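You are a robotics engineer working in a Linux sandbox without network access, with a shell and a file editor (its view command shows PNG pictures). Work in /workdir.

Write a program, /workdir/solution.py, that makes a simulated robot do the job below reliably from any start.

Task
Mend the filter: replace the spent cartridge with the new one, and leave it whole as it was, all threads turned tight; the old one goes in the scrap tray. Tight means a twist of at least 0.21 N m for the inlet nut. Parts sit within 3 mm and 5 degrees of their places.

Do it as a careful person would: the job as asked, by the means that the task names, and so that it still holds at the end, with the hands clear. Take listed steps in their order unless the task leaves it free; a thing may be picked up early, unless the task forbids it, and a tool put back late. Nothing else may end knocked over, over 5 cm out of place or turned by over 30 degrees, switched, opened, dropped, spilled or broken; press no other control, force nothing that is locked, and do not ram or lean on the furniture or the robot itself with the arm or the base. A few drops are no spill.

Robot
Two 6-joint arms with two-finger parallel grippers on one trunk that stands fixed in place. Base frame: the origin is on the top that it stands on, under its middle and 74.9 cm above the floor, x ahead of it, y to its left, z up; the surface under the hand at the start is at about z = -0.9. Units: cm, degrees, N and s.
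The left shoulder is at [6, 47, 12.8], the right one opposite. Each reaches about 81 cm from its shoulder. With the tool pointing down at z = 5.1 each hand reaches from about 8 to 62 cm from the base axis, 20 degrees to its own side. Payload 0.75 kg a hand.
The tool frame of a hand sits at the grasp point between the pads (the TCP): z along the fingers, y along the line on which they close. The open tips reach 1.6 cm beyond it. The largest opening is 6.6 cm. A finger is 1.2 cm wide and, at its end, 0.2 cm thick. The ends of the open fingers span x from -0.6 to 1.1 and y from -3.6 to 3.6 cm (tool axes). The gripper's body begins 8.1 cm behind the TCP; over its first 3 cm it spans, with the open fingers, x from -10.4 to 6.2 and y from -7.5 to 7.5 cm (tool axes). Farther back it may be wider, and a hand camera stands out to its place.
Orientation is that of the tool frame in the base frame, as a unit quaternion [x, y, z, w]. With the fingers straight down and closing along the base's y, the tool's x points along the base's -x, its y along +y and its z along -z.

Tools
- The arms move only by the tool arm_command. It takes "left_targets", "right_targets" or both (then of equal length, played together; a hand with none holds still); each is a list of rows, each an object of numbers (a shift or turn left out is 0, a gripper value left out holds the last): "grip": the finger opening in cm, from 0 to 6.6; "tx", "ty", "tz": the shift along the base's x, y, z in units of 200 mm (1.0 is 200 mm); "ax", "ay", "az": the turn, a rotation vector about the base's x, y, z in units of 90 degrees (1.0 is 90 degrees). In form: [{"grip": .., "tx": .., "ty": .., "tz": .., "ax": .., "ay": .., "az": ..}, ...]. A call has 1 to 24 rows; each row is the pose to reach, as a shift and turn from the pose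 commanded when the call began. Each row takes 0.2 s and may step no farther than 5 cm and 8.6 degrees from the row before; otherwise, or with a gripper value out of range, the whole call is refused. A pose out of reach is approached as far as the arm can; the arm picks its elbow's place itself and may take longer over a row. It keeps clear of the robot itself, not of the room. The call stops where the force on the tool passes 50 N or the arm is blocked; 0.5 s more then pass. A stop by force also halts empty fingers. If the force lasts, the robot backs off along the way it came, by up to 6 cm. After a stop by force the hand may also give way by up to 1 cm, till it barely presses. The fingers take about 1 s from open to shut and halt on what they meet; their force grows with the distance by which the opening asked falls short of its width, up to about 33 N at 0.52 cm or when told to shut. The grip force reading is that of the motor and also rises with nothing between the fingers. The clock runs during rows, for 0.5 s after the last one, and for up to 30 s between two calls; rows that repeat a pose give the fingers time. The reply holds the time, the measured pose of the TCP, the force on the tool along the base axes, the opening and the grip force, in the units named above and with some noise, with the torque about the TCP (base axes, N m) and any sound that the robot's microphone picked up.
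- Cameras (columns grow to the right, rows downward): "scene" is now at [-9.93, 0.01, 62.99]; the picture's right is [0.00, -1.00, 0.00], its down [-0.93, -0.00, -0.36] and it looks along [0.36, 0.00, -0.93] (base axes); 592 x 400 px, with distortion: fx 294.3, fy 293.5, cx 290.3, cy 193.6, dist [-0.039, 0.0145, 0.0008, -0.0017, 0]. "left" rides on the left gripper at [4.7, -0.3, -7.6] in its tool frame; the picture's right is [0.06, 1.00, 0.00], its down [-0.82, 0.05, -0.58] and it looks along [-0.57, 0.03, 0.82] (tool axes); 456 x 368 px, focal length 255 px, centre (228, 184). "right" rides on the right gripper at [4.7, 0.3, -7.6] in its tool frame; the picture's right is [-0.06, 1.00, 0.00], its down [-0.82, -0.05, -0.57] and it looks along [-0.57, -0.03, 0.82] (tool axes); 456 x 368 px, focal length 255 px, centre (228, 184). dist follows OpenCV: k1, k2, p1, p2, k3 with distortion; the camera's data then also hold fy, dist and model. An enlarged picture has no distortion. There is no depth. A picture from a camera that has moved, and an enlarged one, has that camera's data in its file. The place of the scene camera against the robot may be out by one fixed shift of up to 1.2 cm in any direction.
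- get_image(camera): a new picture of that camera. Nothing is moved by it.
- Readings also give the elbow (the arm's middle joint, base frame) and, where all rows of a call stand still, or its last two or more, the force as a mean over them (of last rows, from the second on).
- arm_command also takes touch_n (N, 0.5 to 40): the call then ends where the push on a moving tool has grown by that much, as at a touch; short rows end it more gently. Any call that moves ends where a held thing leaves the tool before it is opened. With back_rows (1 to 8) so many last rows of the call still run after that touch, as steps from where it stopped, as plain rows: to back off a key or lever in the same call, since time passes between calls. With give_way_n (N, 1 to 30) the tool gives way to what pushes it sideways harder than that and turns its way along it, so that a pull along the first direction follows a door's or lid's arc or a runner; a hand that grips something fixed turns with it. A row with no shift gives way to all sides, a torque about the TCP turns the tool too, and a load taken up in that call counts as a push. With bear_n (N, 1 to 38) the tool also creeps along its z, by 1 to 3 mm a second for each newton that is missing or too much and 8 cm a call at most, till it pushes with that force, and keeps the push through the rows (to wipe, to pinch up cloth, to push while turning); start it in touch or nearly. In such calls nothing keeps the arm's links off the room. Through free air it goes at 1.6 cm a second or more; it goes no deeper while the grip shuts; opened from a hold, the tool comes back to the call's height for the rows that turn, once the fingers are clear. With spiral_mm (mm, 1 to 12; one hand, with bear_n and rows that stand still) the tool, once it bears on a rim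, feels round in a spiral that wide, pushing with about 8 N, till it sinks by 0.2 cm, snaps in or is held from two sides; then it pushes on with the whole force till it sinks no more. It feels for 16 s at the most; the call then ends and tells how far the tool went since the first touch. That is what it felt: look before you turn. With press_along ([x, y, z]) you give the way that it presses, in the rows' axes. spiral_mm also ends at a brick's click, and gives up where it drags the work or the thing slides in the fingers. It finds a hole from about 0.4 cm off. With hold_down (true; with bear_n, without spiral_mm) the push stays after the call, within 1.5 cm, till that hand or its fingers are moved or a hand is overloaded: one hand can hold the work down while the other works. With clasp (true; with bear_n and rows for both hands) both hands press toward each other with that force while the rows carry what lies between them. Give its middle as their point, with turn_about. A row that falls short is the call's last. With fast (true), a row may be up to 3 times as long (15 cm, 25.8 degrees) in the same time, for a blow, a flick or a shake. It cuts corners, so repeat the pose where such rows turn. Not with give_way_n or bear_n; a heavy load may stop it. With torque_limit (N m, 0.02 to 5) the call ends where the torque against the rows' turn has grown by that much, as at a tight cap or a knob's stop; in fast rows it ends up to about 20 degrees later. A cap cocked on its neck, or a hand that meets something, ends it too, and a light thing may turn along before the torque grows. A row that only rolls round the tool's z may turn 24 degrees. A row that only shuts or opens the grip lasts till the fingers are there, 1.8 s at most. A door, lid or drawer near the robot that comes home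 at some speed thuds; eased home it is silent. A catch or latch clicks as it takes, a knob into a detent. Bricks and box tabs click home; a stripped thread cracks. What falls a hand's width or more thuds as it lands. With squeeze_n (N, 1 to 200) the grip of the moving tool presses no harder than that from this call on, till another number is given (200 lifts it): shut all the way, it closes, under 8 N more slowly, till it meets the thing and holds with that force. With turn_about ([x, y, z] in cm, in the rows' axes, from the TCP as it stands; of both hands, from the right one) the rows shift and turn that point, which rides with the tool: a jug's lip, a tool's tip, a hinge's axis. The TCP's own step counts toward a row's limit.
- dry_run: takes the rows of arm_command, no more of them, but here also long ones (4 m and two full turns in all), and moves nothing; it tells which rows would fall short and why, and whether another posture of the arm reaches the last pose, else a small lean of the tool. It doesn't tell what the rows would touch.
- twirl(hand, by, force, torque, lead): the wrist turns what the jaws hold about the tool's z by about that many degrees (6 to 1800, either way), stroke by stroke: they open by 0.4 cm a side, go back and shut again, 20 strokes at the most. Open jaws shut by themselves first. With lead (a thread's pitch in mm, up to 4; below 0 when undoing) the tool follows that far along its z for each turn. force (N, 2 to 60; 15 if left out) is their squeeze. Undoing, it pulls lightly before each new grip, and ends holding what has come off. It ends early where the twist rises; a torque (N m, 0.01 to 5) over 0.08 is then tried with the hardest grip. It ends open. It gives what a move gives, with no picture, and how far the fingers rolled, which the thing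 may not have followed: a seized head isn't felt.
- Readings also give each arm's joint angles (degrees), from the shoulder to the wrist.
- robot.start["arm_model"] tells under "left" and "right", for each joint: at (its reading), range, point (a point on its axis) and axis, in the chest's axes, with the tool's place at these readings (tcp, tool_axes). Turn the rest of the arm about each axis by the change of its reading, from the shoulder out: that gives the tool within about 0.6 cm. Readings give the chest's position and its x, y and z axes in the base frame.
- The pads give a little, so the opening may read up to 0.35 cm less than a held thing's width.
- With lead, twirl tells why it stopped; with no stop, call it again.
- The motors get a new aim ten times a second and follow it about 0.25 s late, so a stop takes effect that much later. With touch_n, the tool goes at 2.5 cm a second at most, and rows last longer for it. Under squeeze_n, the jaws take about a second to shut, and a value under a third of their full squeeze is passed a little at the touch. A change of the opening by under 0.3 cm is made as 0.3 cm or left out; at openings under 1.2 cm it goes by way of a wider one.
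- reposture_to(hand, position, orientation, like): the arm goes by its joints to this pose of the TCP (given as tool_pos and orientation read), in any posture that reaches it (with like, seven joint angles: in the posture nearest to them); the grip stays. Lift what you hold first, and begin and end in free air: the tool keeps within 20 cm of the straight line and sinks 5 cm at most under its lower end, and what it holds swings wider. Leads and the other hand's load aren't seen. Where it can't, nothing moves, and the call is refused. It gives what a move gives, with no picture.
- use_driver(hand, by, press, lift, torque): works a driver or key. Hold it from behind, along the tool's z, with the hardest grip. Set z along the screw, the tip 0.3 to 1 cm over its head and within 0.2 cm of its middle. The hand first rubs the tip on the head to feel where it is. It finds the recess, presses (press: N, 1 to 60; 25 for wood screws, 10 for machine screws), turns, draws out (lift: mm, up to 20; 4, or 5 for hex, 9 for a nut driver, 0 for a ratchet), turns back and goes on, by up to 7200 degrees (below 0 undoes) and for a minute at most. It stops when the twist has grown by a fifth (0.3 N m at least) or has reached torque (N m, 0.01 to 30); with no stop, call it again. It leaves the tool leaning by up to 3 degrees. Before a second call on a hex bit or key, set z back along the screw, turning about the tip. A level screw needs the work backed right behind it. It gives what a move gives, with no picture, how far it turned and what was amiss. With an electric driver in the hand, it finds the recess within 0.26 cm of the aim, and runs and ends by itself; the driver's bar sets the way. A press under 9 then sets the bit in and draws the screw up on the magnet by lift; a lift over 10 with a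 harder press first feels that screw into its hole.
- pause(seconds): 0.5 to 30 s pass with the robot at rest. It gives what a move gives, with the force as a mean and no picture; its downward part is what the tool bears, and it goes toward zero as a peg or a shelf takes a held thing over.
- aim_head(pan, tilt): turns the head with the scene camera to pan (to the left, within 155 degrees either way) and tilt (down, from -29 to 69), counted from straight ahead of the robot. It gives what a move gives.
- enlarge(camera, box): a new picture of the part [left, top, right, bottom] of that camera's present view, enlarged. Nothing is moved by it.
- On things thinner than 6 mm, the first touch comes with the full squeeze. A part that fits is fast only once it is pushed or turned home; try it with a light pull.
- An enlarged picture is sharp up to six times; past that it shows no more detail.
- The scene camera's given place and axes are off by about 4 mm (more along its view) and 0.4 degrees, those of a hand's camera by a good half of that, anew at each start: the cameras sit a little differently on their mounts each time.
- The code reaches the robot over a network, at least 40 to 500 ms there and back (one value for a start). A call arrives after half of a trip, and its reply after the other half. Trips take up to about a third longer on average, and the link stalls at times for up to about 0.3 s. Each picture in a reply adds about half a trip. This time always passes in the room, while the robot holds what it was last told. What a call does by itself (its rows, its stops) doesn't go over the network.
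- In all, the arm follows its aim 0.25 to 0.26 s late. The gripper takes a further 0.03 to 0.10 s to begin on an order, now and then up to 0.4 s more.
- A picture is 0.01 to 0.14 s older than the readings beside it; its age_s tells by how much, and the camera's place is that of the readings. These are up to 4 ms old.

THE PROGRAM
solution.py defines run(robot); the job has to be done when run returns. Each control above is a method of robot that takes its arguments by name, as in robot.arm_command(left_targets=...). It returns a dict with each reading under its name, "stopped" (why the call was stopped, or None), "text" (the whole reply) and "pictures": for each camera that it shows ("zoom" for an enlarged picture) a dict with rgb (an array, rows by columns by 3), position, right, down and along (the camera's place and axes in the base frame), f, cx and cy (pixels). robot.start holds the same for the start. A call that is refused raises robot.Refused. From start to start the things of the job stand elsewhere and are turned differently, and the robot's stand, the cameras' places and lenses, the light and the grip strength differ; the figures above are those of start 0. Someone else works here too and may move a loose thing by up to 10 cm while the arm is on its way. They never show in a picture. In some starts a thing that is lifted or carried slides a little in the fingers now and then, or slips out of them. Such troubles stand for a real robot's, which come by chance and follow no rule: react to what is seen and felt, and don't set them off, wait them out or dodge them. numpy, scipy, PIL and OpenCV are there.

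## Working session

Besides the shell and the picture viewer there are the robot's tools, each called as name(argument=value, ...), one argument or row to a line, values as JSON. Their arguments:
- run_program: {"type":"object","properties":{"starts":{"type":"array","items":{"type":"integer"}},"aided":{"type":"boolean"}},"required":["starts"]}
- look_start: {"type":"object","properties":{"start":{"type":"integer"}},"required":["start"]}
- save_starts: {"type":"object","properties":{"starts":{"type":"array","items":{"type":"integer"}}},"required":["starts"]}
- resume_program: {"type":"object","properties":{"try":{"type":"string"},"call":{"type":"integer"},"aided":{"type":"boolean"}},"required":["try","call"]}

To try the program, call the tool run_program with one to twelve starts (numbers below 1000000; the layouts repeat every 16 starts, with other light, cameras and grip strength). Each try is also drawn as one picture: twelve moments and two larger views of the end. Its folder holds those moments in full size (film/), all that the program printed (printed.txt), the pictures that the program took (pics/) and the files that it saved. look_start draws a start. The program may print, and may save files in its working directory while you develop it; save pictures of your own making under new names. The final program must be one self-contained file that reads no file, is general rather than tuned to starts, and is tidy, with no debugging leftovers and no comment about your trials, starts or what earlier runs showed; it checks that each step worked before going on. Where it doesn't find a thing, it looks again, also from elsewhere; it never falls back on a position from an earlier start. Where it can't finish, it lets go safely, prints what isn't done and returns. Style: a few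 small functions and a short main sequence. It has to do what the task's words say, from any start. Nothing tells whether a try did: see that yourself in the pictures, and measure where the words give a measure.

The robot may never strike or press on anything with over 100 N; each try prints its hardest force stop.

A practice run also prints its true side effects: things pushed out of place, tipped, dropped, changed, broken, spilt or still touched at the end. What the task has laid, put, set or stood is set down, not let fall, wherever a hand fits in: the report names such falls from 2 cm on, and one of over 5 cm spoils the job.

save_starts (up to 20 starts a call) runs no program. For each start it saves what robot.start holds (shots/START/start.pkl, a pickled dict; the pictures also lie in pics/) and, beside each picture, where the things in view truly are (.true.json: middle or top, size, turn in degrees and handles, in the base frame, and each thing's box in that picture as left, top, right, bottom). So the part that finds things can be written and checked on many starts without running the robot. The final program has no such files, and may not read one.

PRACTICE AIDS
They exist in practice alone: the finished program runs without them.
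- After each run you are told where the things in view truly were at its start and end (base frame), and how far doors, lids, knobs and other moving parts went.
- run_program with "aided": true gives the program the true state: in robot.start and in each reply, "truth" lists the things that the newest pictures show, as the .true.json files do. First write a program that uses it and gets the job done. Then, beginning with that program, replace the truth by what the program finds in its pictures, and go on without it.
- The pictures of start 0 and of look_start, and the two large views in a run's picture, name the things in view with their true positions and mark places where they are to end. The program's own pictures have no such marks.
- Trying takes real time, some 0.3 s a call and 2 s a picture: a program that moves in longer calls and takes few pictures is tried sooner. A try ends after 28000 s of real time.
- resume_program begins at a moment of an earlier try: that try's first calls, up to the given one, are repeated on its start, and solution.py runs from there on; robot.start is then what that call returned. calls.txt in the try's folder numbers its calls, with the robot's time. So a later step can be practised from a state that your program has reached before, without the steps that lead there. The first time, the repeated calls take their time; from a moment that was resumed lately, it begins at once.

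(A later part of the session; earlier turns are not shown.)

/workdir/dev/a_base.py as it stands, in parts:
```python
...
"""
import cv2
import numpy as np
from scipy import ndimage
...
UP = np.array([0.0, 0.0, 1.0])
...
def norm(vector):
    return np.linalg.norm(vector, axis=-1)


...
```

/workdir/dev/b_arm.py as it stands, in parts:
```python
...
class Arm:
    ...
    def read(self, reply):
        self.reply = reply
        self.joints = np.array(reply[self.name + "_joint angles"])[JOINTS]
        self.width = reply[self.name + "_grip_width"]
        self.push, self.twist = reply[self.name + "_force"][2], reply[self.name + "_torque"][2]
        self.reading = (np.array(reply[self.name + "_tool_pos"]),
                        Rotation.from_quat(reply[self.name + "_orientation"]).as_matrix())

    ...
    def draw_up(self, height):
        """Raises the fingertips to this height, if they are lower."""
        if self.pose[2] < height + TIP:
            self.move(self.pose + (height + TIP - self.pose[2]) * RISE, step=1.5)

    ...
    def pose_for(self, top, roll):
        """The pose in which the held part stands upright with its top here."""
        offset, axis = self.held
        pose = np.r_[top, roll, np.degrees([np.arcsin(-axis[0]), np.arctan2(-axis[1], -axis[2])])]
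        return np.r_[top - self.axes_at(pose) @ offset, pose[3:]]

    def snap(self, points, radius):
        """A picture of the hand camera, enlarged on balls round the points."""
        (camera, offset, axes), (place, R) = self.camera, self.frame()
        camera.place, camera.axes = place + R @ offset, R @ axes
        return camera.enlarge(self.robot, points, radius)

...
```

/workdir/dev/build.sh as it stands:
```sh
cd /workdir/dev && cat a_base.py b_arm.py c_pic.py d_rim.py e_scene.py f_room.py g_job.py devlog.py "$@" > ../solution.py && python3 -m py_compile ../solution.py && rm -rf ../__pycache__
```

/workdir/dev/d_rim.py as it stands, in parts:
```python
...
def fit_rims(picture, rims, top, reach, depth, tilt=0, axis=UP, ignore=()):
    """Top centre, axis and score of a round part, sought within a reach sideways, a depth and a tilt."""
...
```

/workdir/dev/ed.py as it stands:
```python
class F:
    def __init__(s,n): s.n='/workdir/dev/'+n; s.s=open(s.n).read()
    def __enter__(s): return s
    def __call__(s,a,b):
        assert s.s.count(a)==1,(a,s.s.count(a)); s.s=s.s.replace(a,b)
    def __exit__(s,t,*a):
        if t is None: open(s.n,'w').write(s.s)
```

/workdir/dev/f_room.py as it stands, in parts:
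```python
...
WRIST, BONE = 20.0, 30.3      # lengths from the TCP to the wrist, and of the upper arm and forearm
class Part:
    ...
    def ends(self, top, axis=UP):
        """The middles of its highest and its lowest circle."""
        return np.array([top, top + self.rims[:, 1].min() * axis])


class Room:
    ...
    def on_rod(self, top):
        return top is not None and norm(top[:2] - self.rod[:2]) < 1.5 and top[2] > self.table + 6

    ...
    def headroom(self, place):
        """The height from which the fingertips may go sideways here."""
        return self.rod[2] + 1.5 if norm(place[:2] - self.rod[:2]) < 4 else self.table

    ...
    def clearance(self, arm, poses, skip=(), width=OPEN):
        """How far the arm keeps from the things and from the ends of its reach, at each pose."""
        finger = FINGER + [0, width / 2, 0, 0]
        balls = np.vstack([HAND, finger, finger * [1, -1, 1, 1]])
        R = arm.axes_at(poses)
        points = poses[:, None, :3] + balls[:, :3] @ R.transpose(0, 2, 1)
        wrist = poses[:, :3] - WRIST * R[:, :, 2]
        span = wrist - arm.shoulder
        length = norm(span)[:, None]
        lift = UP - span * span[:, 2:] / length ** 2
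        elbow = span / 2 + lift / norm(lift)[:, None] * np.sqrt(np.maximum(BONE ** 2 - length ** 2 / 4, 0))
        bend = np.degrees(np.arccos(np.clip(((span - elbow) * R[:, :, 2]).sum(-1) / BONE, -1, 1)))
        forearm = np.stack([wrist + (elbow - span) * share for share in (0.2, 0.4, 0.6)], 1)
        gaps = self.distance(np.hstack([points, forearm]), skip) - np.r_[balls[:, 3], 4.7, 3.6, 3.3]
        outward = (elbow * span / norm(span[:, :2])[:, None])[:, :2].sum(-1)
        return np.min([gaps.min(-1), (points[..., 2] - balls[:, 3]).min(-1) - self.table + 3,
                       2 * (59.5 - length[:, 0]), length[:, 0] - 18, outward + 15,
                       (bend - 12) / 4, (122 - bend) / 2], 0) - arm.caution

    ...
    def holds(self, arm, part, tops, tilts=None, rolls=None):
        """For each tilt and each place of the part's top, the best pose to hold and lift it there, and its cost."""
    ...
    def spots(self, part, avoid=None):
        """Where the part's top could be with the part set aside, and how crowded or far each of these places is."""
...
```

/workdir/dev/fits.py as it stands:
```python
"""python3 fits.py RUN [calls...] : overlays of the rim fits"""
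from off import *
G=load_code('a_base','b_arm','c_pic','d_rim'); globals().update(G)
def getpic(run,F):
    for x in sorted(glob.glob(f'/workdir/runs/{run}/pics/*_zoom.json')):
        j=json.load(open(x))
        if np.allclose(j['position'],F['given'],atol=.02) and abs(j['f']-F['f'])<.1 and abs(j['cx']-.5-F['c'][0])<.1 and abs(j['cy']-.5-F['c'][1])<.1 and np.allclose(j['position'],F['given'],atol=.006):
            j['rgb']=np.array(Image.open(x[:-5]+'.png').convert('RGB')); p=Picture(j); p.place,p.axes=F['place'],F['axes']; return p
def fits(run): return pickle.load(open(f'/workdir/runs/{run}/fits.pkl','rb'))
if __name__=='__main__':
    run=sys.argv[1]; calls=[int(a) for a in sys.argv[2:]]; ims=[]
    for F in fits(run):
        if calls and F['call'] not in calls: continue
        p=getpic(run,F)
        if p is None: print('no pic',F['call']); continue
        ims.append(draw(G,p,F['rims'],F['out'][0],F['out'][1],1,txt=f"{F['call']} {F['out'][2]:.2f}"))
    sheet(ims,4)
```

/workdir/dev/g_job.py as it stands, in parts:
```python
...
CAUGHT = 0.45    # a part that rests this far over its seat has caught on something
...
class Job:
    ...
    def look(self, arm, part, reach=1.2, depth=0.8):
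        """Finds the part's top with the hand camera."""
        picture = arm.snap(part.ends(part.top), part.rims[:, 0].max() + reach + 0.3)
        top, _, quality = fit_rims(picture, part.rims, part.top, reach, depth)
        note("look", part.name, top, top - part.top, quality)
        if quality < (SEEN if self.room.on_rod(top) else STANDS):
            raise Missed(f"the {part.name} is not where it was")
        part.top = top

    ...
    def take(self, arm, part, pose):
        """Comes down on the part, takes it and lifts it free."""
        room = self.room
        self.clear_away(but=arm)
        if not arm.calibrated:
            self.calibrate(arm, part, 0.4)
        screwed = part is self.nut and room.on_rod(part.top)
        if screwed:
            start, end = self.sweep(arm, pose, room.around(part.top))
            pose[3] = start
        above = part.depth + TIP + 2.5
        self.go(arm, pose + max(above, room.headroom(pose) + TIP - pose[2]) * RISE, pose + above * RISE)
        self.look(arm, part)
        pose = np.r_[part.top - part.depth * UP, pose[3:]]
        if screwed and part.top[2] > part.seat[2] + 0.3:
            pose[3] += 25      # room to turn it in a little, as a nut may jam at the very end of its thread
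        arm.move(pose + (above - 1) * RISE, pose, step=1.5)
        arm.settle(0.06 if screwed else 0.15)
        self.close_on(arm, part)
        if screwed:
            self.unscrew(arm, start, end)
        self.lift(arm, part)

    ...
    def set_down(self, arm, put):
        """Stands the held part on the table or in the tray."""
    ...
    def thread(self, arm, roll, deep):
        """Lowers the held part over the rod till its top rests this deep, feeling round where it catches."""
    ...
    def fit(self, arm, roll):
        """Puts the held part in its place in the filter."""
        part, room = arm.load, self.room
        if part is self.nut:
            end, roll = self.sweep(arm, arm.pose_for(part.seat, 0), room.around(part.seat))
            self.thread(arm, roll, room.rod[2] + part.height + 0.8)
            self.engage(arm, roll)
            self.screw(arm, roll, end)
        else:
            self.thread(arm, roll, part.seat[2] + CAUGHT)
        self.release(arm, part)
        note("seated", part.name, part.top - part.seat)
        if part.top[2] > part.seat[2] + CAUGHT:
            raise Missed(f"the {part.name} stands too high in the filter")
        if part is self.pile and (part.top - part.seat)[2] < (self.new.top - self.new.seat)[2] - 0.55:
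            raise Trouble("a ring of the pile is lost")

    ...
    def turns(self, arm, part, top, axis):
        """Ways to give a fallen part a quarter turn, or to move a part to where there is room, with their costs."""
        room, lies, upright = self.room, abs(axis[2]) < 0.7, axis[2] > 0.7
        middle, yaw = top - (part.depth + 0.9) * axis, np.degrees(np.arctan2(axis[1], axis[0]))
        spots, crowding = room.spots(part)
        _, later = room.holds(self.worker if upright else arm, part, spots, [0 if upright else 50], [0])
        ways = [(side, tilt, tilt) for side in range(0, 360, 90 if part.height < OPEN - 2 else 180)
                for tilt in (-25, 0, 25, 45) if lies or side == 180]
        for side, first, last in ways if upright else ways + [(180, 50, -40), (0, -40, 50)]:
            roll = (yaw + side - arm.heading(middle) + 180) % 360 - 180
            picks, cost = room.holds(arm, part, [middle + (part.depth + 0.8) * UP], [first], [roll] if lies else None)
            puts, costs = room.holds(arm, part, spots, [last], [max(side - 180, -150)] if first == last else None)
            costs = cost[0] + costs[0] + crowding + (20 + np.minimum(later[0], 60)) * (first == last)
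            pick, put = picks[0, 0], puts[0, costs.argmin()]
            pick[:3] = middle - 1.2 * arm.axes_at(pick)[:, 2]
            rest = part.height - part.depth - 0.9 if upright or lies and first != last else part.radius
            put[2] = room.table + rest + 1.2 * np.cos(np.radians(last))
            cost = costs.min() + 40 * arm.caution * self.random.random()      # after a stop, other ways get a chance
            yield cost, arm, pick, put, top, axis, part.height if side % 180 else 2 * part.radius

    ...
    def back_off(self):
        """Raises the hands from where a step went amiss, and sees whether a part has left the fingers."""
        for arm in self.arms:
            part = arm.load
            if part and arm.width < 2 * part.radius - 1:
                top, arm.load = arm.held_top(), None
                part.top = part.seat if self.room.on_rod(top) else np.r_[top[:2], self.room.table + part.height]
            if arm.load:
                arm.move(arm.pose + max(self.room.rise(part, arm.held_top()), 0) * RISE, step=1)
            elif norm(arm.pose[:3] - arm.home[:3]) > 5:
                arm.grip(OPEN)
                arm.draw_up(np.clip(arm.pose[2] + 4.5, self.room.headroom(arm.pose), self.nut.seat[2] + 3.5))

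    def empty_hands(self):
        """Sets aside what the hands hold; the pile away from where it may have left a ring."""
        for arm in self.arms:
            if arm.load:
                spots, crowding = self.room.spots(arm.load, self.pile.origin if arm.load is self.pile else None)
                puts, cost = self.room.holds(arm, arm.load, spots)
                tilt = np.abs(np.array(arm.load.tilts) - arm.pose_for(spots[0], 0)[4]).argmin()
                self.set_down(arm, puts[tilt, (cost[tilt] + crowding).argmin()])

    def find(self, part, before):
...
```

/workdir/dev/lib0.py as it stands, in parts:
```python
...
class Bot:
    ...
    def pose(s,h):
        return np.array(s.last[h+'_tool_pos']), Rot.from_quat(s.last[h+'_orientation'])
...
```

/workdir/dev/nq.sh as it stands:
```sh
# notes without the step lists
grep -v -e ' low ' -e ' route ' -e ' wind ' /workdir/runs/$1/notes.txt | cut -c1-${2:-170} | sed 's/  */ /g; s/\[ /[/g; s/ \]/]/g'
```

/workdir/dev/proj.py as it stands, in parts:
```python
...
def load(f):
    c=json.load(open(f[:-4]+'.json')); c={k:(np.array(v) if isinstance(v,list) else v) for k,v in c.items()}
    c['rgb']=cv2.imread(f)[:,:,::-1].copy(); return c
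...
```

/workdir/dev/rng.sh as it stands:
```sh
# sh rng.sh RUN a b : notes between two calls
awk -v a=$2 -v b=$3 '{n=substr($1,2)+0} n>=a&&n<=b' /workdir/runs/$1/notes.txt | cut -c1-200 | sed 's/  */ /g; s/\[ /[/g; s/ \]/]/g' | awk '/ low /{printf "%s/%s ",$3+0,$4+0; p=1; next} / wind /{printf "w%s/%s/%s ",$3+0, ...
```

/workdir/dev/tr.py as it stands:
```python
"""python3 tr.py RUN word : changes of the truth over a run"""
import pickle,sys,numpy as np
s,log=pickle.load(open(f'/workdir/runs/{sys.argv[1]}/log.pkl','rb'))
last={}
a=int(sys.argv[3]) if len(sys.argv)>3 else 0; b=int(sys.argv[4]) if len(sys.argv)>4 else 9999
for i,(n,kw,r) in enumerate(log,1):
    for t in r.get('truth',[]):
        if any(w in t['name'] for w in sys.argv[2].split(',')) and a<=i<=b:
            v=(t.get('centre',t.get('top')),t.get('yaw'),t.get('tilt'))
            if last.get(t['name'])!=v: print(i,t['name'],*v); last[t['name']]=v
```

```bash
cd /workdir/dev; sh rng.sh 067_start313 405 625 | grep -v -e 'spot.*1.20 .* 1\.[0-9]*$' -e views | cut -c1-150 | head -50; python3 tr.py 067_start313 "housing" 405 680 | tail -22
```

```text
[406] look pile of rings [8.11 4.53 11.46] [-0.02 -0.05 -0.04] 1.26
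[407] seated pile of rings [-0.03 -0.08 0.05]
[413] plan housing [7.11 0.2] left [-7.99 13.85 6.26 0. 0. 0.] [8.13 4.62 10.36 -30. 0. 0.] True
[413] route [-7.6 -7.11 -4.] [6.37 5.52 4.1] 2.54 2.38 2.54
[415] look housing [-7.99 13.87 7.96] [-0.01 0.02 -0.] 1.39
[417] grasp housing [0.03 -0.02 0.01 -0.22 -0.07 0.] 4.93 5.08
[419] in hand housing [0.03 0.07 -0.19] [0.06 0.25 0.] 1.32 [1.6] 4.93
[420] STOPPED stopped in row 5 (left hand): the held thing left the tool; the commanded pose is now the measured one
[420] MISSED the left hand did not get there (stopped in row 5 (left hand): the held thing left the tool; the commanded pose is now the measured one)
[427] spot housing 1.20 [-7.2 12.92 7.91] [0.7 -0.93 -0.18] 0.02
[428] spot housing 11 [-0.89 7.89 10.32] [7.01 -5.96 2.22] 0.37
[432] spot housing 1.20 [-7.17 12.77 8.8] [0.73 -1.07 0.7] 0.02
[433] spot housing 11 [-0.89 7.88 10.37] [7. -5.96 2.27] 0.36
[437] fallen housing [0.43 9.49 1.7] [4.15 13.09 1.48] [0.88 0.47 0.08] 0.60
[439] fallen housing [0.43 9.49 1.7] [4.31 7.89 -0.8] [0.84 -0.38 -0.4] 0.48
[441] fallen housing [0.43 9.49 1.7] [-2.7 6.85 0.47] [-0.98 -0.05 0.2] 0.51
[443] fallen housing [0.43 9.49 1.7] [5.67 11.18 -1.28] [0.8 0.23 -0.56] 0.47
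[443] route [0.48 0.41 1.1] [-4.15 1.9 2.56] 3.27 0.79 3.27
[446] fallen housing [0.43 9.49 1.7] [3.75 11.88 1.15] [0.9 0.42 0.04] 1.27
[448] fallen housing [0.43 9.49 1.7] [1.16 3.25 1.98] [0.39 -0.92 0.08] 0.50
[450] fallen housing [0.43 9.49 1.7] [2.66 11.18 -1.41] [0. 0.08 -1.] 0.52
[452] fallen housing [0.43 9.49 1.7] [4.13 12.29 1.64] [0.93 0.37 0.04] 1.07
[452] route [-2.48 1.37 1.93] [3.2 1.53 4.03] 3.02 0.68 2.96
[455] fallen housing [0.43 9.49 1.7] [4.21 11.9 1.68] [0.96 0.26 -0.09] 0.79
[455] plan turn housing 122.36 2 left [1.71 11.22 3.11 -68.05 0. 0.] [-8. 14. 2.9 0. 0. 0.] 5.08
[455] route [3.51 0.99 4.98] [-4.13 2.88 2.83] 1.78 -0.29 1.78
[461] grasp housing [-0.03 0.14 0.01 0.06 0.01 0.38] 5.15 5.08
[462] route [-7.22 4.45 3.38] [0.47 1.63 3.88] 0.88 0.88 0.88
3.6/0.07 3.2/0.03 2.9/-0.06 3.6/-0.03 10.1/0.22 
[470] stood [0.14 0.07 0.22 -0.19 0.3 -0.02]
[474] look housing [-6.5 16.03 1.97] [0.34 -0.43 0.36] 0.20
[474] MISSED the housing is not where it was
[476] route [11.48 8.32 5.99] [-5.94 -6.17 -4.] 4.22 2.32 3.20
[481] spot housing 1.20 [-6.02 14.99 3.55] [0.81 -1.47 1.93] 0.16
[482] spot housing 11 [2.48 7.58 9.77] [9.31 -8.87 1.67] 0.33
[486] spot housing 1.20 [-5.94 15.24 2.51] [0.9 -1.22 0.9] 0.17
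[487] spot housing 11 [2.5 7.59 9.67] [9.34 -8.86 1.57] 0.33
[489] route [-8.16 -9.33 -4.] [8.95 5.1 5.82] 3.30 0.33 2.89
[491] fallen housing [-8.29 11.3 1.7] [-7.09 16.38 1.09] [0.34 0.94 0.03] 0.95
[493] fallen housing [-8.29 11.3 1.7] [-10.47 8.41 2.] [-0.34 -0.94 -0.03] 0.84
[493] route [-2.45 -1.56 0.77] [1.65 5.46 -0.59] 3.11 2.27 3.11
[495] fallen housing [-8.29 11.3 1.7] [-11.82 10.89 1.16] [-0.96 0.29 -0.01] 0.50
[495] route [1.83 1.64 1.79] [-4.87 -1.39 2.1] 2.99 1.63 2.85
[498] fallen housing [-8.29 11.3 1.7] [-11.47 15.98 -1.73] [-0.49 0.68 -0.55] 0.47
[498] route [-2.85 1.3 1.62] [4.4 -1.07 2.35] 2.99 1.58 2.86
[501] fallen housing [-8.29 11.3 1.7] [-9.95 11.18 -0.41] [0.01 -0.02 -1.] 0.63
[503] fallen housing [-8.29 11.3 1.7] [-7.02 16.39 1.32] [0.37 0.93 -0.05] 1.09
[503] plan turn housing 81.91 4 left [-7.99 13.98 2.64 0.97 0. 0.] [-8. 14. 2.9 0. 0. 0.] 5.08
[506] grasp housing [-0.01 0. 0.07 -0.06 0.72 0.41] 4.99 5.08
3.3/0.11 3.5/0.09 4.1/-0.06 4/-0.01 3.4/0.09 4.9/0.11 17.1/0.39 
601 filter housing [-7.4, 11.6, 1.7] 157.0 90
635 filter housing [-6.9, 11.4, 1.7] 157.0 90
636 filter housing [-6.3, 11.1, 1.6] 158.0 90
637 filter housing [-6.5, 11.1, 1.6] 159.0 90
638 filter housing [-6.6, 11.1, 1.6] 160.0 90
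639 filter housing [-6.7, 11.1, 1.6] 160.0 90
640 filter housing [-6.8, 11.1, 1.6] 161.0 90
641 filter housing [-7.4, 12.0, 9.4] 160.0 88
642 filter housing [-7.5, 12.0, 9.4] 160.0 88
643 filter housing [-7.7, 13.0, 13.7] 158.0 84
644 filter housing [14.3, 23.5, 31.6] -158.0 44
645 filter housing [28.5, 39.5, 31.3] -104.0 39
650 filter housing [-8.2, 22.4, 12.5] 148.0 2
651 filter housing [-6.8, 13.5, 9.4] 157.0 4
652 filter housing [-6.8, 13.4, 9.4] 157.0 4
653 filter housing [-8.3, 14.2, 5.0] 160.0 5
654 filter housing [-8.0, 14.0, 4.5] 160.0 4
655 filter housing [-8.0, 14.1, 4.2] 160.0 4
656 filter housing [-8.0, 14.0, 3.9] 160.0 4
657 filter housing [-8.0, 14.1, 3.8] 160.0 3
658 filter housing [-8.0, 14.0, 3.7] 160.0 3
660 filter housing [-8.2, 14.1, 3.6] 161.0 0
```

```bash
cd /workdir/dev; sh nq.sh 067_start303 140 | grep pile | grep -v spot | head -14; sh rng.sh 067_start303 318 358 | tail -4; grep ' low ' ../runs/067_start303/notes.txt | awk '{c=substr($1,2)+0; if(c>318&&c<358) printf "%d:%.0f/%s ",c,$3,$4}'; echo; python3 tr.py 067_start303 "inlet screen" 300 385 | tail -22;  python3 tr.py 067_start303 "pad" 340 385 | tail -8; sh nq.sh 067_start313 150 | grep -v -e spot -e views -e fallen | sed -n '/^\[517/,$p' | head -24
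```

```text
[165] plan pile of rings [1.91] left [13.8 9.57 9.73 0. 0. 0.] [26. 22. 1.36 0. 0. 0.] True
[167] look pile of rings [13.81 9.58 11.64] [0.02 0.02 0.11] 1.25
[170] grasp pile of rings [0.06 -0.06 -0.12 0.02 0.06 0.13] 4.06 4.23
[172] in hand pile of rings [0.02 0.06 -0.08] [0.27 0.05 0.] 1.36 [1.24] 4.06
[175] in hand pile of rings [-0.01 -0.03 -0.] [0.29 -0.36 0.] 1.39 [1.03] 4.06
[181] down pile of rings [0.17 -0.1 0.2 -0.06 0.31 0.05]
[185] look pile of rings [26.21 21.9 3.28] [0.05 -0. -0.08] 1.67
[321] plan pile of rings [6.77 0.] left [26.21 21.9 1.48 0. 0. 0.] [13.8 9.57 9.73 0. 0. 0.] True
[323] look pile of rings [26.2 21.92 3.27] [-0.02 0.02 -0.] 1.66
[325] grasp pile of rings [0. 0. -0.08 -0.11 0.23 -0.23] 4.06 4.23
[327] in hand pile of rings [0.01 -0.03 -0.1] [0.15 -0.3 -0.] 1.40 [1.36] 4.06
[330] in hand pile of rings [0.02 0.01 -0.04] [0.17 -0.02 0.] 1.37 [1.08] 4.06
[357] thread pile of rings [-0.01 -0.02 -6.86 0.07 0.49 -0.09] -0.26
[361] look pile of rings [14.14 8.1 10.97] [0.36 -1.46 -0.75] 0.34
[327] in hand pile of rings [0.01 -0.03 -0.1] [0.15 -0.3 -0.] 1.40 [1.36] 4.06
[330] in hand pile of rings [0.02 0.01 -0.04] [0.17 -0.02 0.] 1.37 [1.08] 4.06
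3.7/-0.08 4.5/-0.03 3.7/-0.07 4.5/0.06 4.1/0.1 4.4/0.13 4.5/0.19 4.1/0.1 4.1/0.13 4.7/0.12 3.9/0.15 3.5/0.06 4.4/0.15 3.7/0.09 1.1/-0.05 4.4/0.15 4.6/0.09 4.1/0.14 4.6/0.09 4.6/0.06 4.8/0.06 4.4/0.11 4.4/0.11 10/0.2 19.4/0.49 
[357] thread pile of rings [-0.01 -0.02 -6.86 0.07 0.49 -0.09] -0.26
332:4/-0.08 333:4/-0.03 334:4/-0.07 335:4/0.06 336:4/0.10 337:4/0.13 338:4/0.19 339:4/0.10 340:4/0.13 341:5/0.12 342:4/0.15 343:4/0.06 344:4/0.15 345:4/0.09 346:1/-0.05 347:4/0.15 348:5/0.09 349:4/0.14 350:5/0.09 351:5/0.06 352:5/0.06 353:4/0.11 354:4/0.11 355:10/0.20 356:19/0.49 
300 inlet screen [27.1, 22.6, 3.0] -74.0 0
326 inlet screen [27.0, 22.6, 6.1] -74.0 0
328 inlet screen [27.0, 22.6, 8.0] -74.0 1
329 inlet screen [14.0, 14.2, 19.1] -100.0 1
331 inlet screen [15.0, 10.0, 18.2] -101.0 0
332 inlet screen [15.0, 10.0, 17.9] -101.0 0
333 inlet screen [14.9, 10.0, 17.7] -101.0 0
334 inlet screen [14.9, 10.1, 17.5] -101.0 0
335 inlet screen [14.9, 10.0, 17.3] -101.0 0
336 inlet screen [14.9, 10.0, 17.0] -101.0 0
337 inlet screen [14.9, 10.0, 16.8] -101.0 0
338 inlet screen [14.9, 10.0, 16.5] -101.0 0
339 inlet screen [14.9, 10.0, 16.1] -101.0 0
340 inlet screen [14.9, 10.0, 15.9] -101.0 0
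341 inlet screen [14.9, 10.0, 15.5] -101.0 0
342 inlet screen [14.9, 10.0, 15.3] -101.0 0
343 inlet screen [14.9, 10.0, 14.9] -101.0 0
344 inlet screen [14.9, 10.0, 14.7] -101.0 0
382 inlet screen [14.9, 10.0, 14.6] -100.0 1
383 inlet screen [14.9, 10.0, 17.7] -100.0 1
385 inlet screen [14.9, 9.9, 19.7] -101.0 1
340 sediment pad [14.9, 10.0, 14.8] -101.0 0
341 sediment pad [14.9, 10.0, 14.5] -101.0 0
342 sediment pad [14.9, 10.0, 14.3] -101.0 0
343 sediment pad [14.9, 10.0, 13.9] -101.0 0
344 sediment pad [14.9, 10.0, 13.7] -101.0 0
382 sediment pad [14.9, 10.0, 13.6] -100.0 1
383 sediment pad [14.9, 10.1, 16.6] -101.0 1
385 sediment pad [14.9, 10.0, 18.7] -101.0 1
[517] stood [0.05 -0.08 -0.21 -0.01 0.27 0.25]
[521] look housing [-5.88 15.65 1.65] [1.05 -0.62 0.39] 0.19
[521] MISSED the housing is not where it was
[540] plan turn housing 81.91 4 left [-7.9 14.2 3.03 0.54 0. 0.] [-8. 14. 2.9 0. 0. 0.] 5.08
[544] grasp housing [-0.03 0.06 -0.11 -0.02 -0.19 -0.09] 5.06 5.08
[554] stood [-0.01 -0.06 -0.02 -0.15 0.08 0.11]
[558] look housing [-6.29 16.93 2.39] [0.68 0.61 0.69] 0.21
[558] MISSED the housing is not where it was
[587] plan turn housing 81.91 4 left [-7.38 13.66 3.12 -2.98 0. 0.] [-8. 14. 2.9 0. 0. 0.] 5.08
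[590] grasp housing [-0.02 -0.07 0.03 0.41 0.63 -0.16] 5.02 5.08
[599] stood [0.01 0.09 0.23 -0.14 -0.01 0.04]
[603] look housing [-6.56 15.57 1.88] [0.4 -0.91 -0.09] 0.21
[603] MISSED the housing is not where it was
[629] plan turn housing 63.82 5 left [-7.13 14.04 1.53 -0.5 50. 0.] [-8. 14. 6.42 -30. -40. 0.] 5.08
[640] grasp housing [0.82 -0.22 -0.08 -2.03 -0.34 -2.89] 4.86 5.08
[642] MISSED the left hand did not get there (out of reach)
[652] in hand housing [-0.6 0.76 -0.69] [-0.25 -3.5 -0.19] 1.26 [nan] 4.86
[659] down housing [-0.24 0.17 0.07 -1.31 0.34 2.84]
[661] MISSED the left hand did not get there (out of reach)
[663] MISSED the left hand did not get there (out of reach)
[665] MISSED the left hand did not get there (out of reach)
[667] MISSED the left hand did not get there (out of reach)
[669] MISSED the left hand did not get there (out of reach)
[671] MISSED the left hand did not get there (out of reach)
```

```bash
cd /workdir/dev; python3 fits.py 067_start303 330 361 380 384 423 556
```

```text
(no output)
```

View /workdir/pics/m.png

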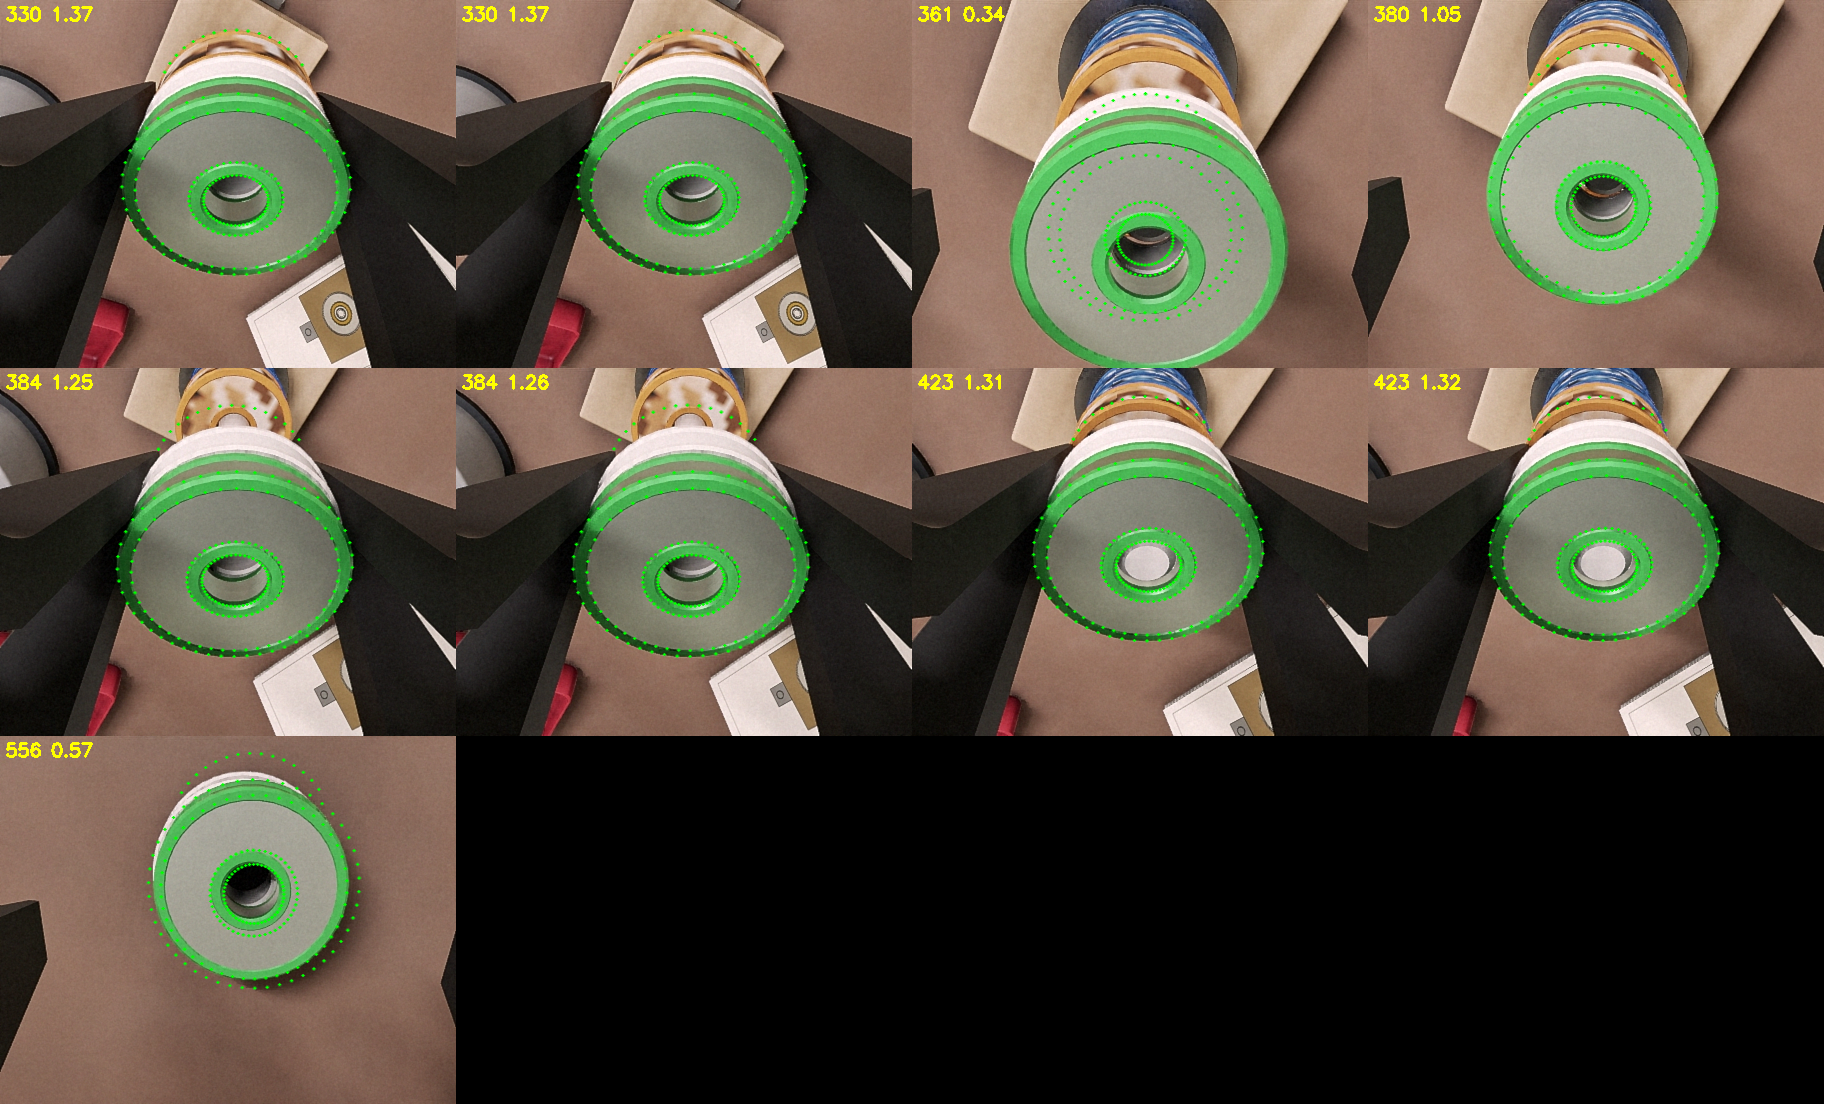

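```bash
cd /workdir/dev; python3 - <<'E'
import pickle,numpy as np
start,log=pickle.load(open('../runs/067_start313/log.pkl','rb'))
print(start['arm_model']['left']['range'])
for i in list(range(630,646))+[649,650,653,659,660,661,663]:
    n,k,r=log[i-1]
    t=[l for l in r['text'].split('\n') if 'reach' in l]
    print(i,n,len(k.get('left_targets',[])),r.get('left_joint angles'),r.get('left_tool_pos'),r.get('left_force'),(t[0][:260] if t else ''))
E
```

```text
[[-175.0, 175.0], [-104.0, 70.0], [0.0, 0.0], [2.0, 178.0], [-175.0, 175.0], [-105.0, 126.0], [-175.0, 175.0]]
630 arm_command 9 [110.3, -15.0, 0.0, 147.5, 55.5, 0.1, -51.3] [-6.08, 14.38, 9.52] [2.8, -1.7, 2.7] 
631 arm_command 8 [110.2, 4.2, 0.0, 152.8, 2.5, -24.9, 1.2] [-5.63, 14.35, 1.25] [0.9, 3.0, 10.7] 
632 arm_command 5 [110.6, 4.8, 0.0, 152.6, 4.0, -25.8, 0.1] [-5.72, 14.13, 1.23] [-0.2, 3.8, 11.9] 
633 arm_command 5 [110.4, 5.5, 0.0, 152.4, 4.5, -27.1, -0.5] [-5.6, 13.78, 1.26] [-2.3, -0.7, 7.1] 
634 arm_command 5 [110.3, 5.5, 0.0, 152.6, 5.7, -28.0, -1.9] [-5.33, 13.62, 1.35] [-0.6, -1.9, 5.3] 
635 arm_command 5 [110.0, 5.4, 0.0, 152.7, 5.3, -28.8, -1.7] [-5.31, 13.47, 1.61] [0.8, -1.0, 4.9] 
636 arm_command 5 [110.4, 5.4, 0.0, 152.6, 5.9, -29.1, -2.1] [-5.44, 13.35, 1.79] [-0.5, -1.9, 6.7] 
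637 arm_command 5 [110.2, 5.0, 0.0, 152.5, 5.7, -28.8, -2.2] [-5.39, 13.32, 1.9] [-1.4, -1.8, 5.7] 
638 arm_command 5 [110.0, 5.3, 0.0, 152.5, 5.2, -28.6, -2.1] [-5.36, 13.33, 1.76] [-0.2, -1.1, 5.8] 
639 arm_command 5 [110.4, 5.3, 0.0, 152.6, 5.8, -28.8, -2.0] [-5.44, 13.42, 1.74] [1.5, -0.9, 3.6] 
640 arm_command 1 [110.4, 5.3, 0.0, 152.6, 6.1, -28.9, -2.1] [-5.41, 13.41, 1.74] [-0.6, 0.7, 5.5] 
641 arm_command 11 [110.5, -14.8, 0.0, 148.1, 1.5, -1.9, 2.6] [-6.19, 14.29, 9.57] [-1.0, -2.0, -9.4] 
642 arm_command 19 [110.5, -14.9, 0.0, 148.0, 1.2, -1.5, 2.6] [-6.2, 14.33, 9.58] [0.0, -1.4, -8.3] left hand out of reach, approached as far as the arm can: row 1 (row 1: the arm can't take that pose from this posture; short by 0.9 cm and 8.0 degrees)
643 arm_command 8 [111.0, -22.9, 0.0, 142.1, 6.4, 15.9, -2.3] [-6.78, 15.36, 13.98] [-1.7, -2.1, -8.7] 
644 arm_command 24 [67.4, -23.8, 0.0, 93.1, 6.0, 106.1, 2.0] [12.98, 25.04, 33.42] [-2.1, 5.0, -8.0] 
645 arm_command 13 [14.3, -23.1, 0.0, 92.8, 6.1, 110.6, 3.0] [26.58, 39.72, 33.26] [-5.2, 0.5, -6.8] 
649 enlarge 0 None None None 
650 arm_command 24 [120.2, 15.3, 0.0, 94.9, 2.1, 111.4, -0.9] [-8.96, 22.64, 14.88] [4.8, 8.8, -1.9] 
653 arm_command 6 [110.5, 32.7, 0.0, 81.4, 6.9, 105.9, -0.1] [-8.72, 14.27, 7.38] [-0.8, -1.6, 1.8] 
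659 arm_command 1 [110.7, 33.4, 0.0, 82.5, 5.9, 103.6, 0.7] [-8.51, 14.2, 6.14] [-1.5, -1.4, 8.3] 
660 arm_command 1 [110.7, 33.5, 0.0, 82.5, 5.8, 103.6, 0.5] [-8.48, 14.18, 6.09] [1.0, 3.1, 1.5] 
661 arm_command 6 [110.7, 30.6, 0.0, 78.3, 5.8, 113.5, 1.7] [-8.25, 14.57, 11.22] [0.2, 0.1, -4.8] left hand out of reach, approached as far as the arm can: row 4 (row 4: the arm would meet the robot's body; short by 0.4 cm and 0.0 degrees)
663 arm_command 7 [110.7, 30.6, 0.0, 78.2, 5.8, 113.6, 1.7] [-8.25, 14.57, 11.23] [0.2, -0.1, -5.7] left hand out of reach, approached as far as the arm can: row 1 (row 1: the arm would meet the robot's body; short by 2.2 cm and 2.0 degrees)
```

```bash
cd /workdir/dev; cat > t32.py <<'E'
import pickle,numpy as np,glob,re,os,sys
np.set_printoptions(precision=1,suppress=True,linewidth=200)
for d in sorted(glob.glob('/workdir/runs/%s_start*'%sys.argv[1])):
    if not os.path.exists(d+'/notes.txt'): continue
    notes=open(d+'/notes.txt').read()
    P=re.findall(r'\[(\d+)\] plan turn ([a-z ]+) ([\d.]+) (?:\d+ )?(left|right) \[(.*?)\] \[(.*?)\]',notes)
    if not P: continue
    start,log=pickle.load(open(d+'/log.pkl','rb'))
    for c,name,cost,arm,a,b in P:
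        c=int(c); a=np.array(a.split(),float); b=np.array(b.split(),float)
        if a[4]==b[4]: continue
        g=[(int(x),y) for x,y in re.findall(r'\[(\d+)\] grasp [a-z ]+\[(.*?)\]',notes) if int(x)>c][:1]
        s=[(int(x),y) for x,y in re.findall(r'\[(\d+)\] stood \[(.*?)\]',notes) if int(x)>c][:1]
        m=[(int(x),y[:60]) for x,y in re.findall(r'\[(\d+)\] MISSED (.*)',notes) if c<int(x)<(s[0][0]+6 if s and s[0][0]<c+40 else c+25)][:1]
        J=lambda i: np.array(log[i-1][2][arm+'_joint angles'])[4:6]
        print(os.path.basename(d).replace('_start','/'),name[:5],int(float(cost)),a[3:5],b[3:5],*[(J(i),np.linalg.norm(np.array(y.split(),float)[:3]).round(1)) for i,y in g+s if i<c+40],*m)
E
python3 t32.py '0[56]*' | sed 's/array//g; s/np.float64//g; s/[()]//g; s/  */ /g'; cat x_lay.py
```

```text
062/260 housi 0 [126.3 50. ] [-150. -40.] [-26.8, 92.2], 0.3 676, 'the left hand did not get there out of reach'
062/260 housi 1 [90. 50.] [-150. -40.] [-39.2, 71.2], 0.3 [-33.7, 42.9], 0.5 718, 'the housing is not where it was'
062/260 housi 1 [-151.4 50. ] [-150. -40.]
062/266 inlet 6 [-177.7 50. ] [-120. -40.] 511, 'the left hand did not get there out of reach'
062/272 housi 0 [-80.3 50. ] [-150. -40.] 408, 'the left hand did not get there out of reach'
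062/272 housi 0 [-80.8 50. ] [-150. -40.] 437, 'the left hand did not get there out of reach'
062/272 housi 0 [-78.8 50. ] [-150. -40.] 456, 'the left hand did not get there out of reach'
062/273 housi 0 [55.7 50. ] [150. -40.] [-70.4, 57.2], 0.1 [28.4, 46.8], 0.3
062/276 spent 3 [-176.4 50. ] [-150. -40.]
063/273 housi 36 [ 46.5 -40. ] [-30. 50.] [15.8, 78.3], 0.1 [89.6, 37.4], 0.5
063/277 spent 35 [26. 50.] [-60. -40.] [102.2, 28.5], 0.4 [27.2, 88.8], 0.2
064/272 housi 21 [ 30.9 -40. ] [30. 50.] [11.6, 85.7], 0.1 [-93.6, 34.7], 0.3
064/276 spent 29 [ 5.2 -40. ] [-30. 50.] [ 0.4, 101.8], 0.3 [-98.6, 34.9], 0.3
064/281 inlet 20 [-36.8 -40. ] [60. 50.] [-13.8, 82.8], 0.2 [-66.2, 53.6], 0.3
064/287 spent 21 [-66.4 50. ] [-30. -40.] [-62.9, 59.3], 0.2 [ 15.2, 105. ], 0.2
067/313 housi 63 [-0.5 50. ] [-30. -40.] [ 6.1, -28.9], 0.9 642, 'the left hand did not get there out of reach'


def lay(job, part, first, last, roll):
    """dev: takes the standing part with a slanted hand and lays it down"""
    arm, room = job.worker, job.room
    job.clear_away(but=arm)
    middle = part.top - (part.depth + 0.9) * UP
    picks, cost = room.holds(arm, part, [part.top], [first])
    pick = picks[0, 0]; pick[:3] = middle - 1.2 * arm.axes_at(pick)[:, 2]
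    spots, crowding = room.spots(part)
    puts, costs = room.holds(arm, part, spots, [last], [roll])
    put = puts[0, (costs[0] + crowding).argmin()]; put[2] = room.table + part.radius + 1.2 * np.cos(np.radians(last))
    note("LAY", part.name, pick, put, cost, costs.min())
    above = (part.height / 2 + 4) * RISE
    job.go(arm, pick + above); arm.move(pick, step=1.5); arm.settle(0.15); job.close_on(arm, part)
    arm.load, part.top = part, None
    arm.move(pick + above, step=1); job.go(arm, put + above); arm.move(put + 1.5 * RISE, step=1.5); arm.lower(put[2] - 1)
    part.top, arm.load = np.r_[arm.held_top()[:2], room.table + part.height], None
    arm.grip(OPEN); arm.draw_up(part.top[2] + 2.5)

def _run(robot):
    job = Job(robot)
    for arm in job.arms:
        arm.start_out()
    job.seek("filter", None, job.locate_filter)
    job.survey()
    job.sightings = lambda near: []
    for part, rolls in ((job.new, (40,)), (job.nut, (30, -70)), (job.housing, (-30, 60))):
        if part is not job.new:
            job.bring(part, ASIDE)
        for k, roll in enumerate(rolls):
            before = job.survey()
            lay(job, part, *((-40, 50), (50, -40))[k], roll)
            for _ in range(3):
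                try:
                    job.find(part, before)
                    break
                except Missed as e:
                    note("MISSED", e); job.back_off()
                except Trouble as e:
                    note("TROUBLE", e); job.back_off(); break
```

```bash
cd /workdir/dev; cat > /tmp/e.py <<'E'
from ed import F
with F('f_room.py') as rep:
    rep('''        bend = np.degrees(np.arccos(np.clip(((span - elbow) * R[:, :, 2]).sum(-1) / BONE, -1, 1)))
''','''        ahead, left = (span - elbow) / BONE, np.cross(UP, span) / norm(span[:, :2])[:, None]
        straight, aside, down = ((way * R[:, :, 2]).sum(-1) for way in (ahead, left, np.cross(left, ahead)))
        bend = np.degrees(np.arctan2(np.hypot(aside, np.maximum(down, 0)), straight))      # a bend upward is no use
''')
with F('a_base.py') as rep:
    rep('import cv2\n','from contextlib import suppress\n\nimport cv2\n')
with F('g_job.py') as rep:
    rep('''        _, later = room.holds(self.worker if upright else arm, part, spots, [0 if upright else 50], [0])
''','''        nexts, later = room.holds(self.worker if upright else arm, part, spots, [0 if upright else 50])
        next_roll = nexts[0, (later[0] + crowding).argmin(), 3]
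''')
    rep('''            puts, costs = room.holds(arm, part, spots, [last], [max(side - 180, -150)] if first == last else None)
''','''            rolls = [(next_roll + side) % 360 - 180] if lies and first == last else None
            puts, costs = room.holds(arm, part, spots, [last], rolls)
''')
    rep('''                puts, cost = self.room.holds(arm, arm.load, spots)
                tilt = np.abs(np.array(arm.load.tilts) - arm.pose_for(spots[0], 0)[4]).argmin()
                self.set_down(arm, puts[tilt, (cost[tilt] + crowding).argmin()])
''','''                puts, cost = self.room.holds(arm, arm.load, spots, [arm.pose_for(spots[0], 0)[4]])
                self.set_down(arm, puts[0, (cost[0] + crowding).argmin()])
''')
    rep('''                arm.draw_up(np.clip(arm.pose[2] + 4.5, self.room.headroom(arm.pose), self.nut.seat[2] + 3.5))
''','''                with suppress(Missed):      # as far as it goes
                    arm.draw_up(np.clip(arm.pose[2] + 4.5, self.room.headroom(arm.pose), self.nut.seat[2] + 3.5))
''')
    rep('''        picture = arm.snap(part.ends(part.top), part.rims[:, 0].max() + reach + 0.3)
        top, _, quality = fit_rims(picture, part.rims, part.top, reach, depth)
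''','''        picture, guesses = arm.snap(part.ends(part.top), part.rims[:, 0].max() + reach + 0.3), [part.top]
        if part is self.pile and self.room.on_rod(part.top):
            guesses.append(self.room.rod + UP)      # its upper rings lie loose, and may stay on the rod's tip
        fits = [fit_rims(picture, part.rims, guess, reach, depth) for guess in guesses]
        top, _, quality = max(fits, key=lambda fit: fit[2])
''')
    rep('''        if screwed and part.top[2] > part.seat[2] + 0.3:
            pose[3] += 25      # room to turn it in a little, as a nut may jam at the very end of its thread
''','''        if screwed and part.top[2] > part.seat[2] + 0.3:
            pose[3] += 25      # room to turn it in a little, as a nut may jam at the very end of its thread
        if part is self.pile and 1.3 < part.top[2] - part.seat[2] < part.height:
            pose[2] = part.top[2] - self.cup.depth      # rings on the rod's tip: the fingers must not reach past them
''')
    rep('''            self.thread(arm, roll, part.seat[2] + CAUGHT)
''','''            self.thread(arm, roll, part.seat[2] + (CAUGHT if part is self.housing else 1.2))
''')
E
PYTHONPATH=. python3 /tmp/e.py; sh build.sh; sh nq.sh 066_start292 130 | sed -n '/^\[5[4-7][0-9]\]/p' | grep -v spot | tail -9; echo; sh nq.sh 066_start295 130 | grep -e 'thread housing' -e 'hand housing' -e 'seated hous' | awk '/thread/{printf "%s ",$NF; next}{print}' | cut -c1-150; echo; sh nq.sh 066_start300 130 | grep -e sweep -e 'plan '
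```

```text
[545] look inlet nut [10.32 8.97 15.8] [-0.08 0.06 0.17] 1.19
[553] grasp inlet nut [-0.04 -0.07 0.07 -0.11 -0.08 -0.01] 2.92 3.12
[561] look inlet nut [10.33 8.97 15.67] [-0.05 0.01 0.09] 1.16
[565] grasp inlet nut [-0. -0.02 -0.15 -0.19 0.05 0.21] 2.92 3.12
[568] STOPPED stopped in row 5 (left hand): the torque grew by the amount asked; the commanded pose is now the measured one
[572] look inlet nut [10.32 8.95 15.63] [0.04 -0.15 0.21] 1.16
[575] grasp inlet nut [-0.17 -0.3 1.03 0.81 0.17 0.02] 1.88 3.12
[575] MISSED the fingers did not close on the inlet nut

[174] in hand housing [0.06 -0.01 -0.11] [0.11 0.03 0.] 1.24 [1.66] 5.10
[177] in hand housing [-0.04 0.02 0.11] [0.26 0.49 0.01] 1.20 [1.59] 5.10
[432] in hand housing [0.13 -0.06 -0.23] [0.8 0.38 0.01] 1.24 [1.64] 5.10
[435] in hand housing [0.03 0.04 -0.02] [0.02 -0.26 -0.] 1.26 [1.8] 5.10
1.05 0.98 [482] in hand housing [-0.02 0. 0.05] [-0.44 0.01 -0.] 1.15 [1.52] 5.10
1.12 1.05 1.01 1.02 [505] in hand housing [-0.01 -0.02 0.01] [-0.14 -0.31 -0.] 1.17 [1.54] 5.10
0.85 0.98 0.98 1.14 [530] in hand housing [-0.01 0.02 0.02] [-0.26 0.39 -0.] 1.18 [1.62] 5.10
0.97 1.03 1.11 0.95 [557] in hand housing [-0.01 -0.01 -0.08] [0.08 -0.43 -0.] 1.20 [1.58] 5.10
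1.01 1.04 1.04 1.25 [580] in hand housing [0.01 -0.02 0.05] [-0.21 0.25 -0.] 1.19 [1.65] 5.10
1.26 0.89 [602] in hand housing [-0.08 0.02 0.05] [0.16 0.1 0.] 1.26 [1.6] 5.10
[623] in hand housing [0.12 0.09 -0.08] [0.8 0.58 0.] 1.23 [1.62] 5.10
[626] in hand housing [0.01 -0.01 -0.03] [-0. -0.4 -0.] 1.23 [1.83] 5.10
-0.28 [669] seated housing [-0.04 0.14 0.17]

[46] plan inlet nut [1.62] left [5.07 8.76 14.29 0. 0. 0.] [-8. 18. 0.9 0. 0. 0.] True
[46] sweep -10.00 150.00 4.49 2.78
[285] plan housing [1.73] left [5.07 8.76 10.45 0. 0. 0.] [6. 26. 6.36 0. 0. 0.] True
[309] plan pile of rings [2.62] left [5.07 8.76 9.68 15. 0. 0.] [-8. 28. 1.08 0. 0. 0.] True
[335] plan spent cartridge [15.95 inf 12.28 3.56] right [5.07 8.76 6.54 0. 12. 0.] [0.38 -25.83 2.02 -45. 12.
[401] plan new cartridge [49.88 39.12 17.87] right [-5.04 -14.4 1.62 0. 0. 0.] [-16. -12. 1.62 0. 0. 
[429] plan new cartridge [16.28 5.53 15.94] left [-16.2 -11.84 1.66 30. 24. 0.] [5.07 8.76 6.54 -15. 24. 
[502] plan pile of rings [7.62 0.05] left [-8.16 27.84 1.26 0. 0. 0.] [5.07 8.76 9.68 15. 0. 0.] True
[558] plan housing [6.73 0.] left [6.03 25.9 6.43 0. 0. 0.] [5.07 8.76 10.45 0. 0. 0.] True
[624] plan inlet nut [6.64 0.] left [-8.08 17.84 1.23 0. 0. 0.] [5.07 8.76 14.29 0. 0. 0.] True
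[631] sweep -10.00 150.00 4.50 2.79
```

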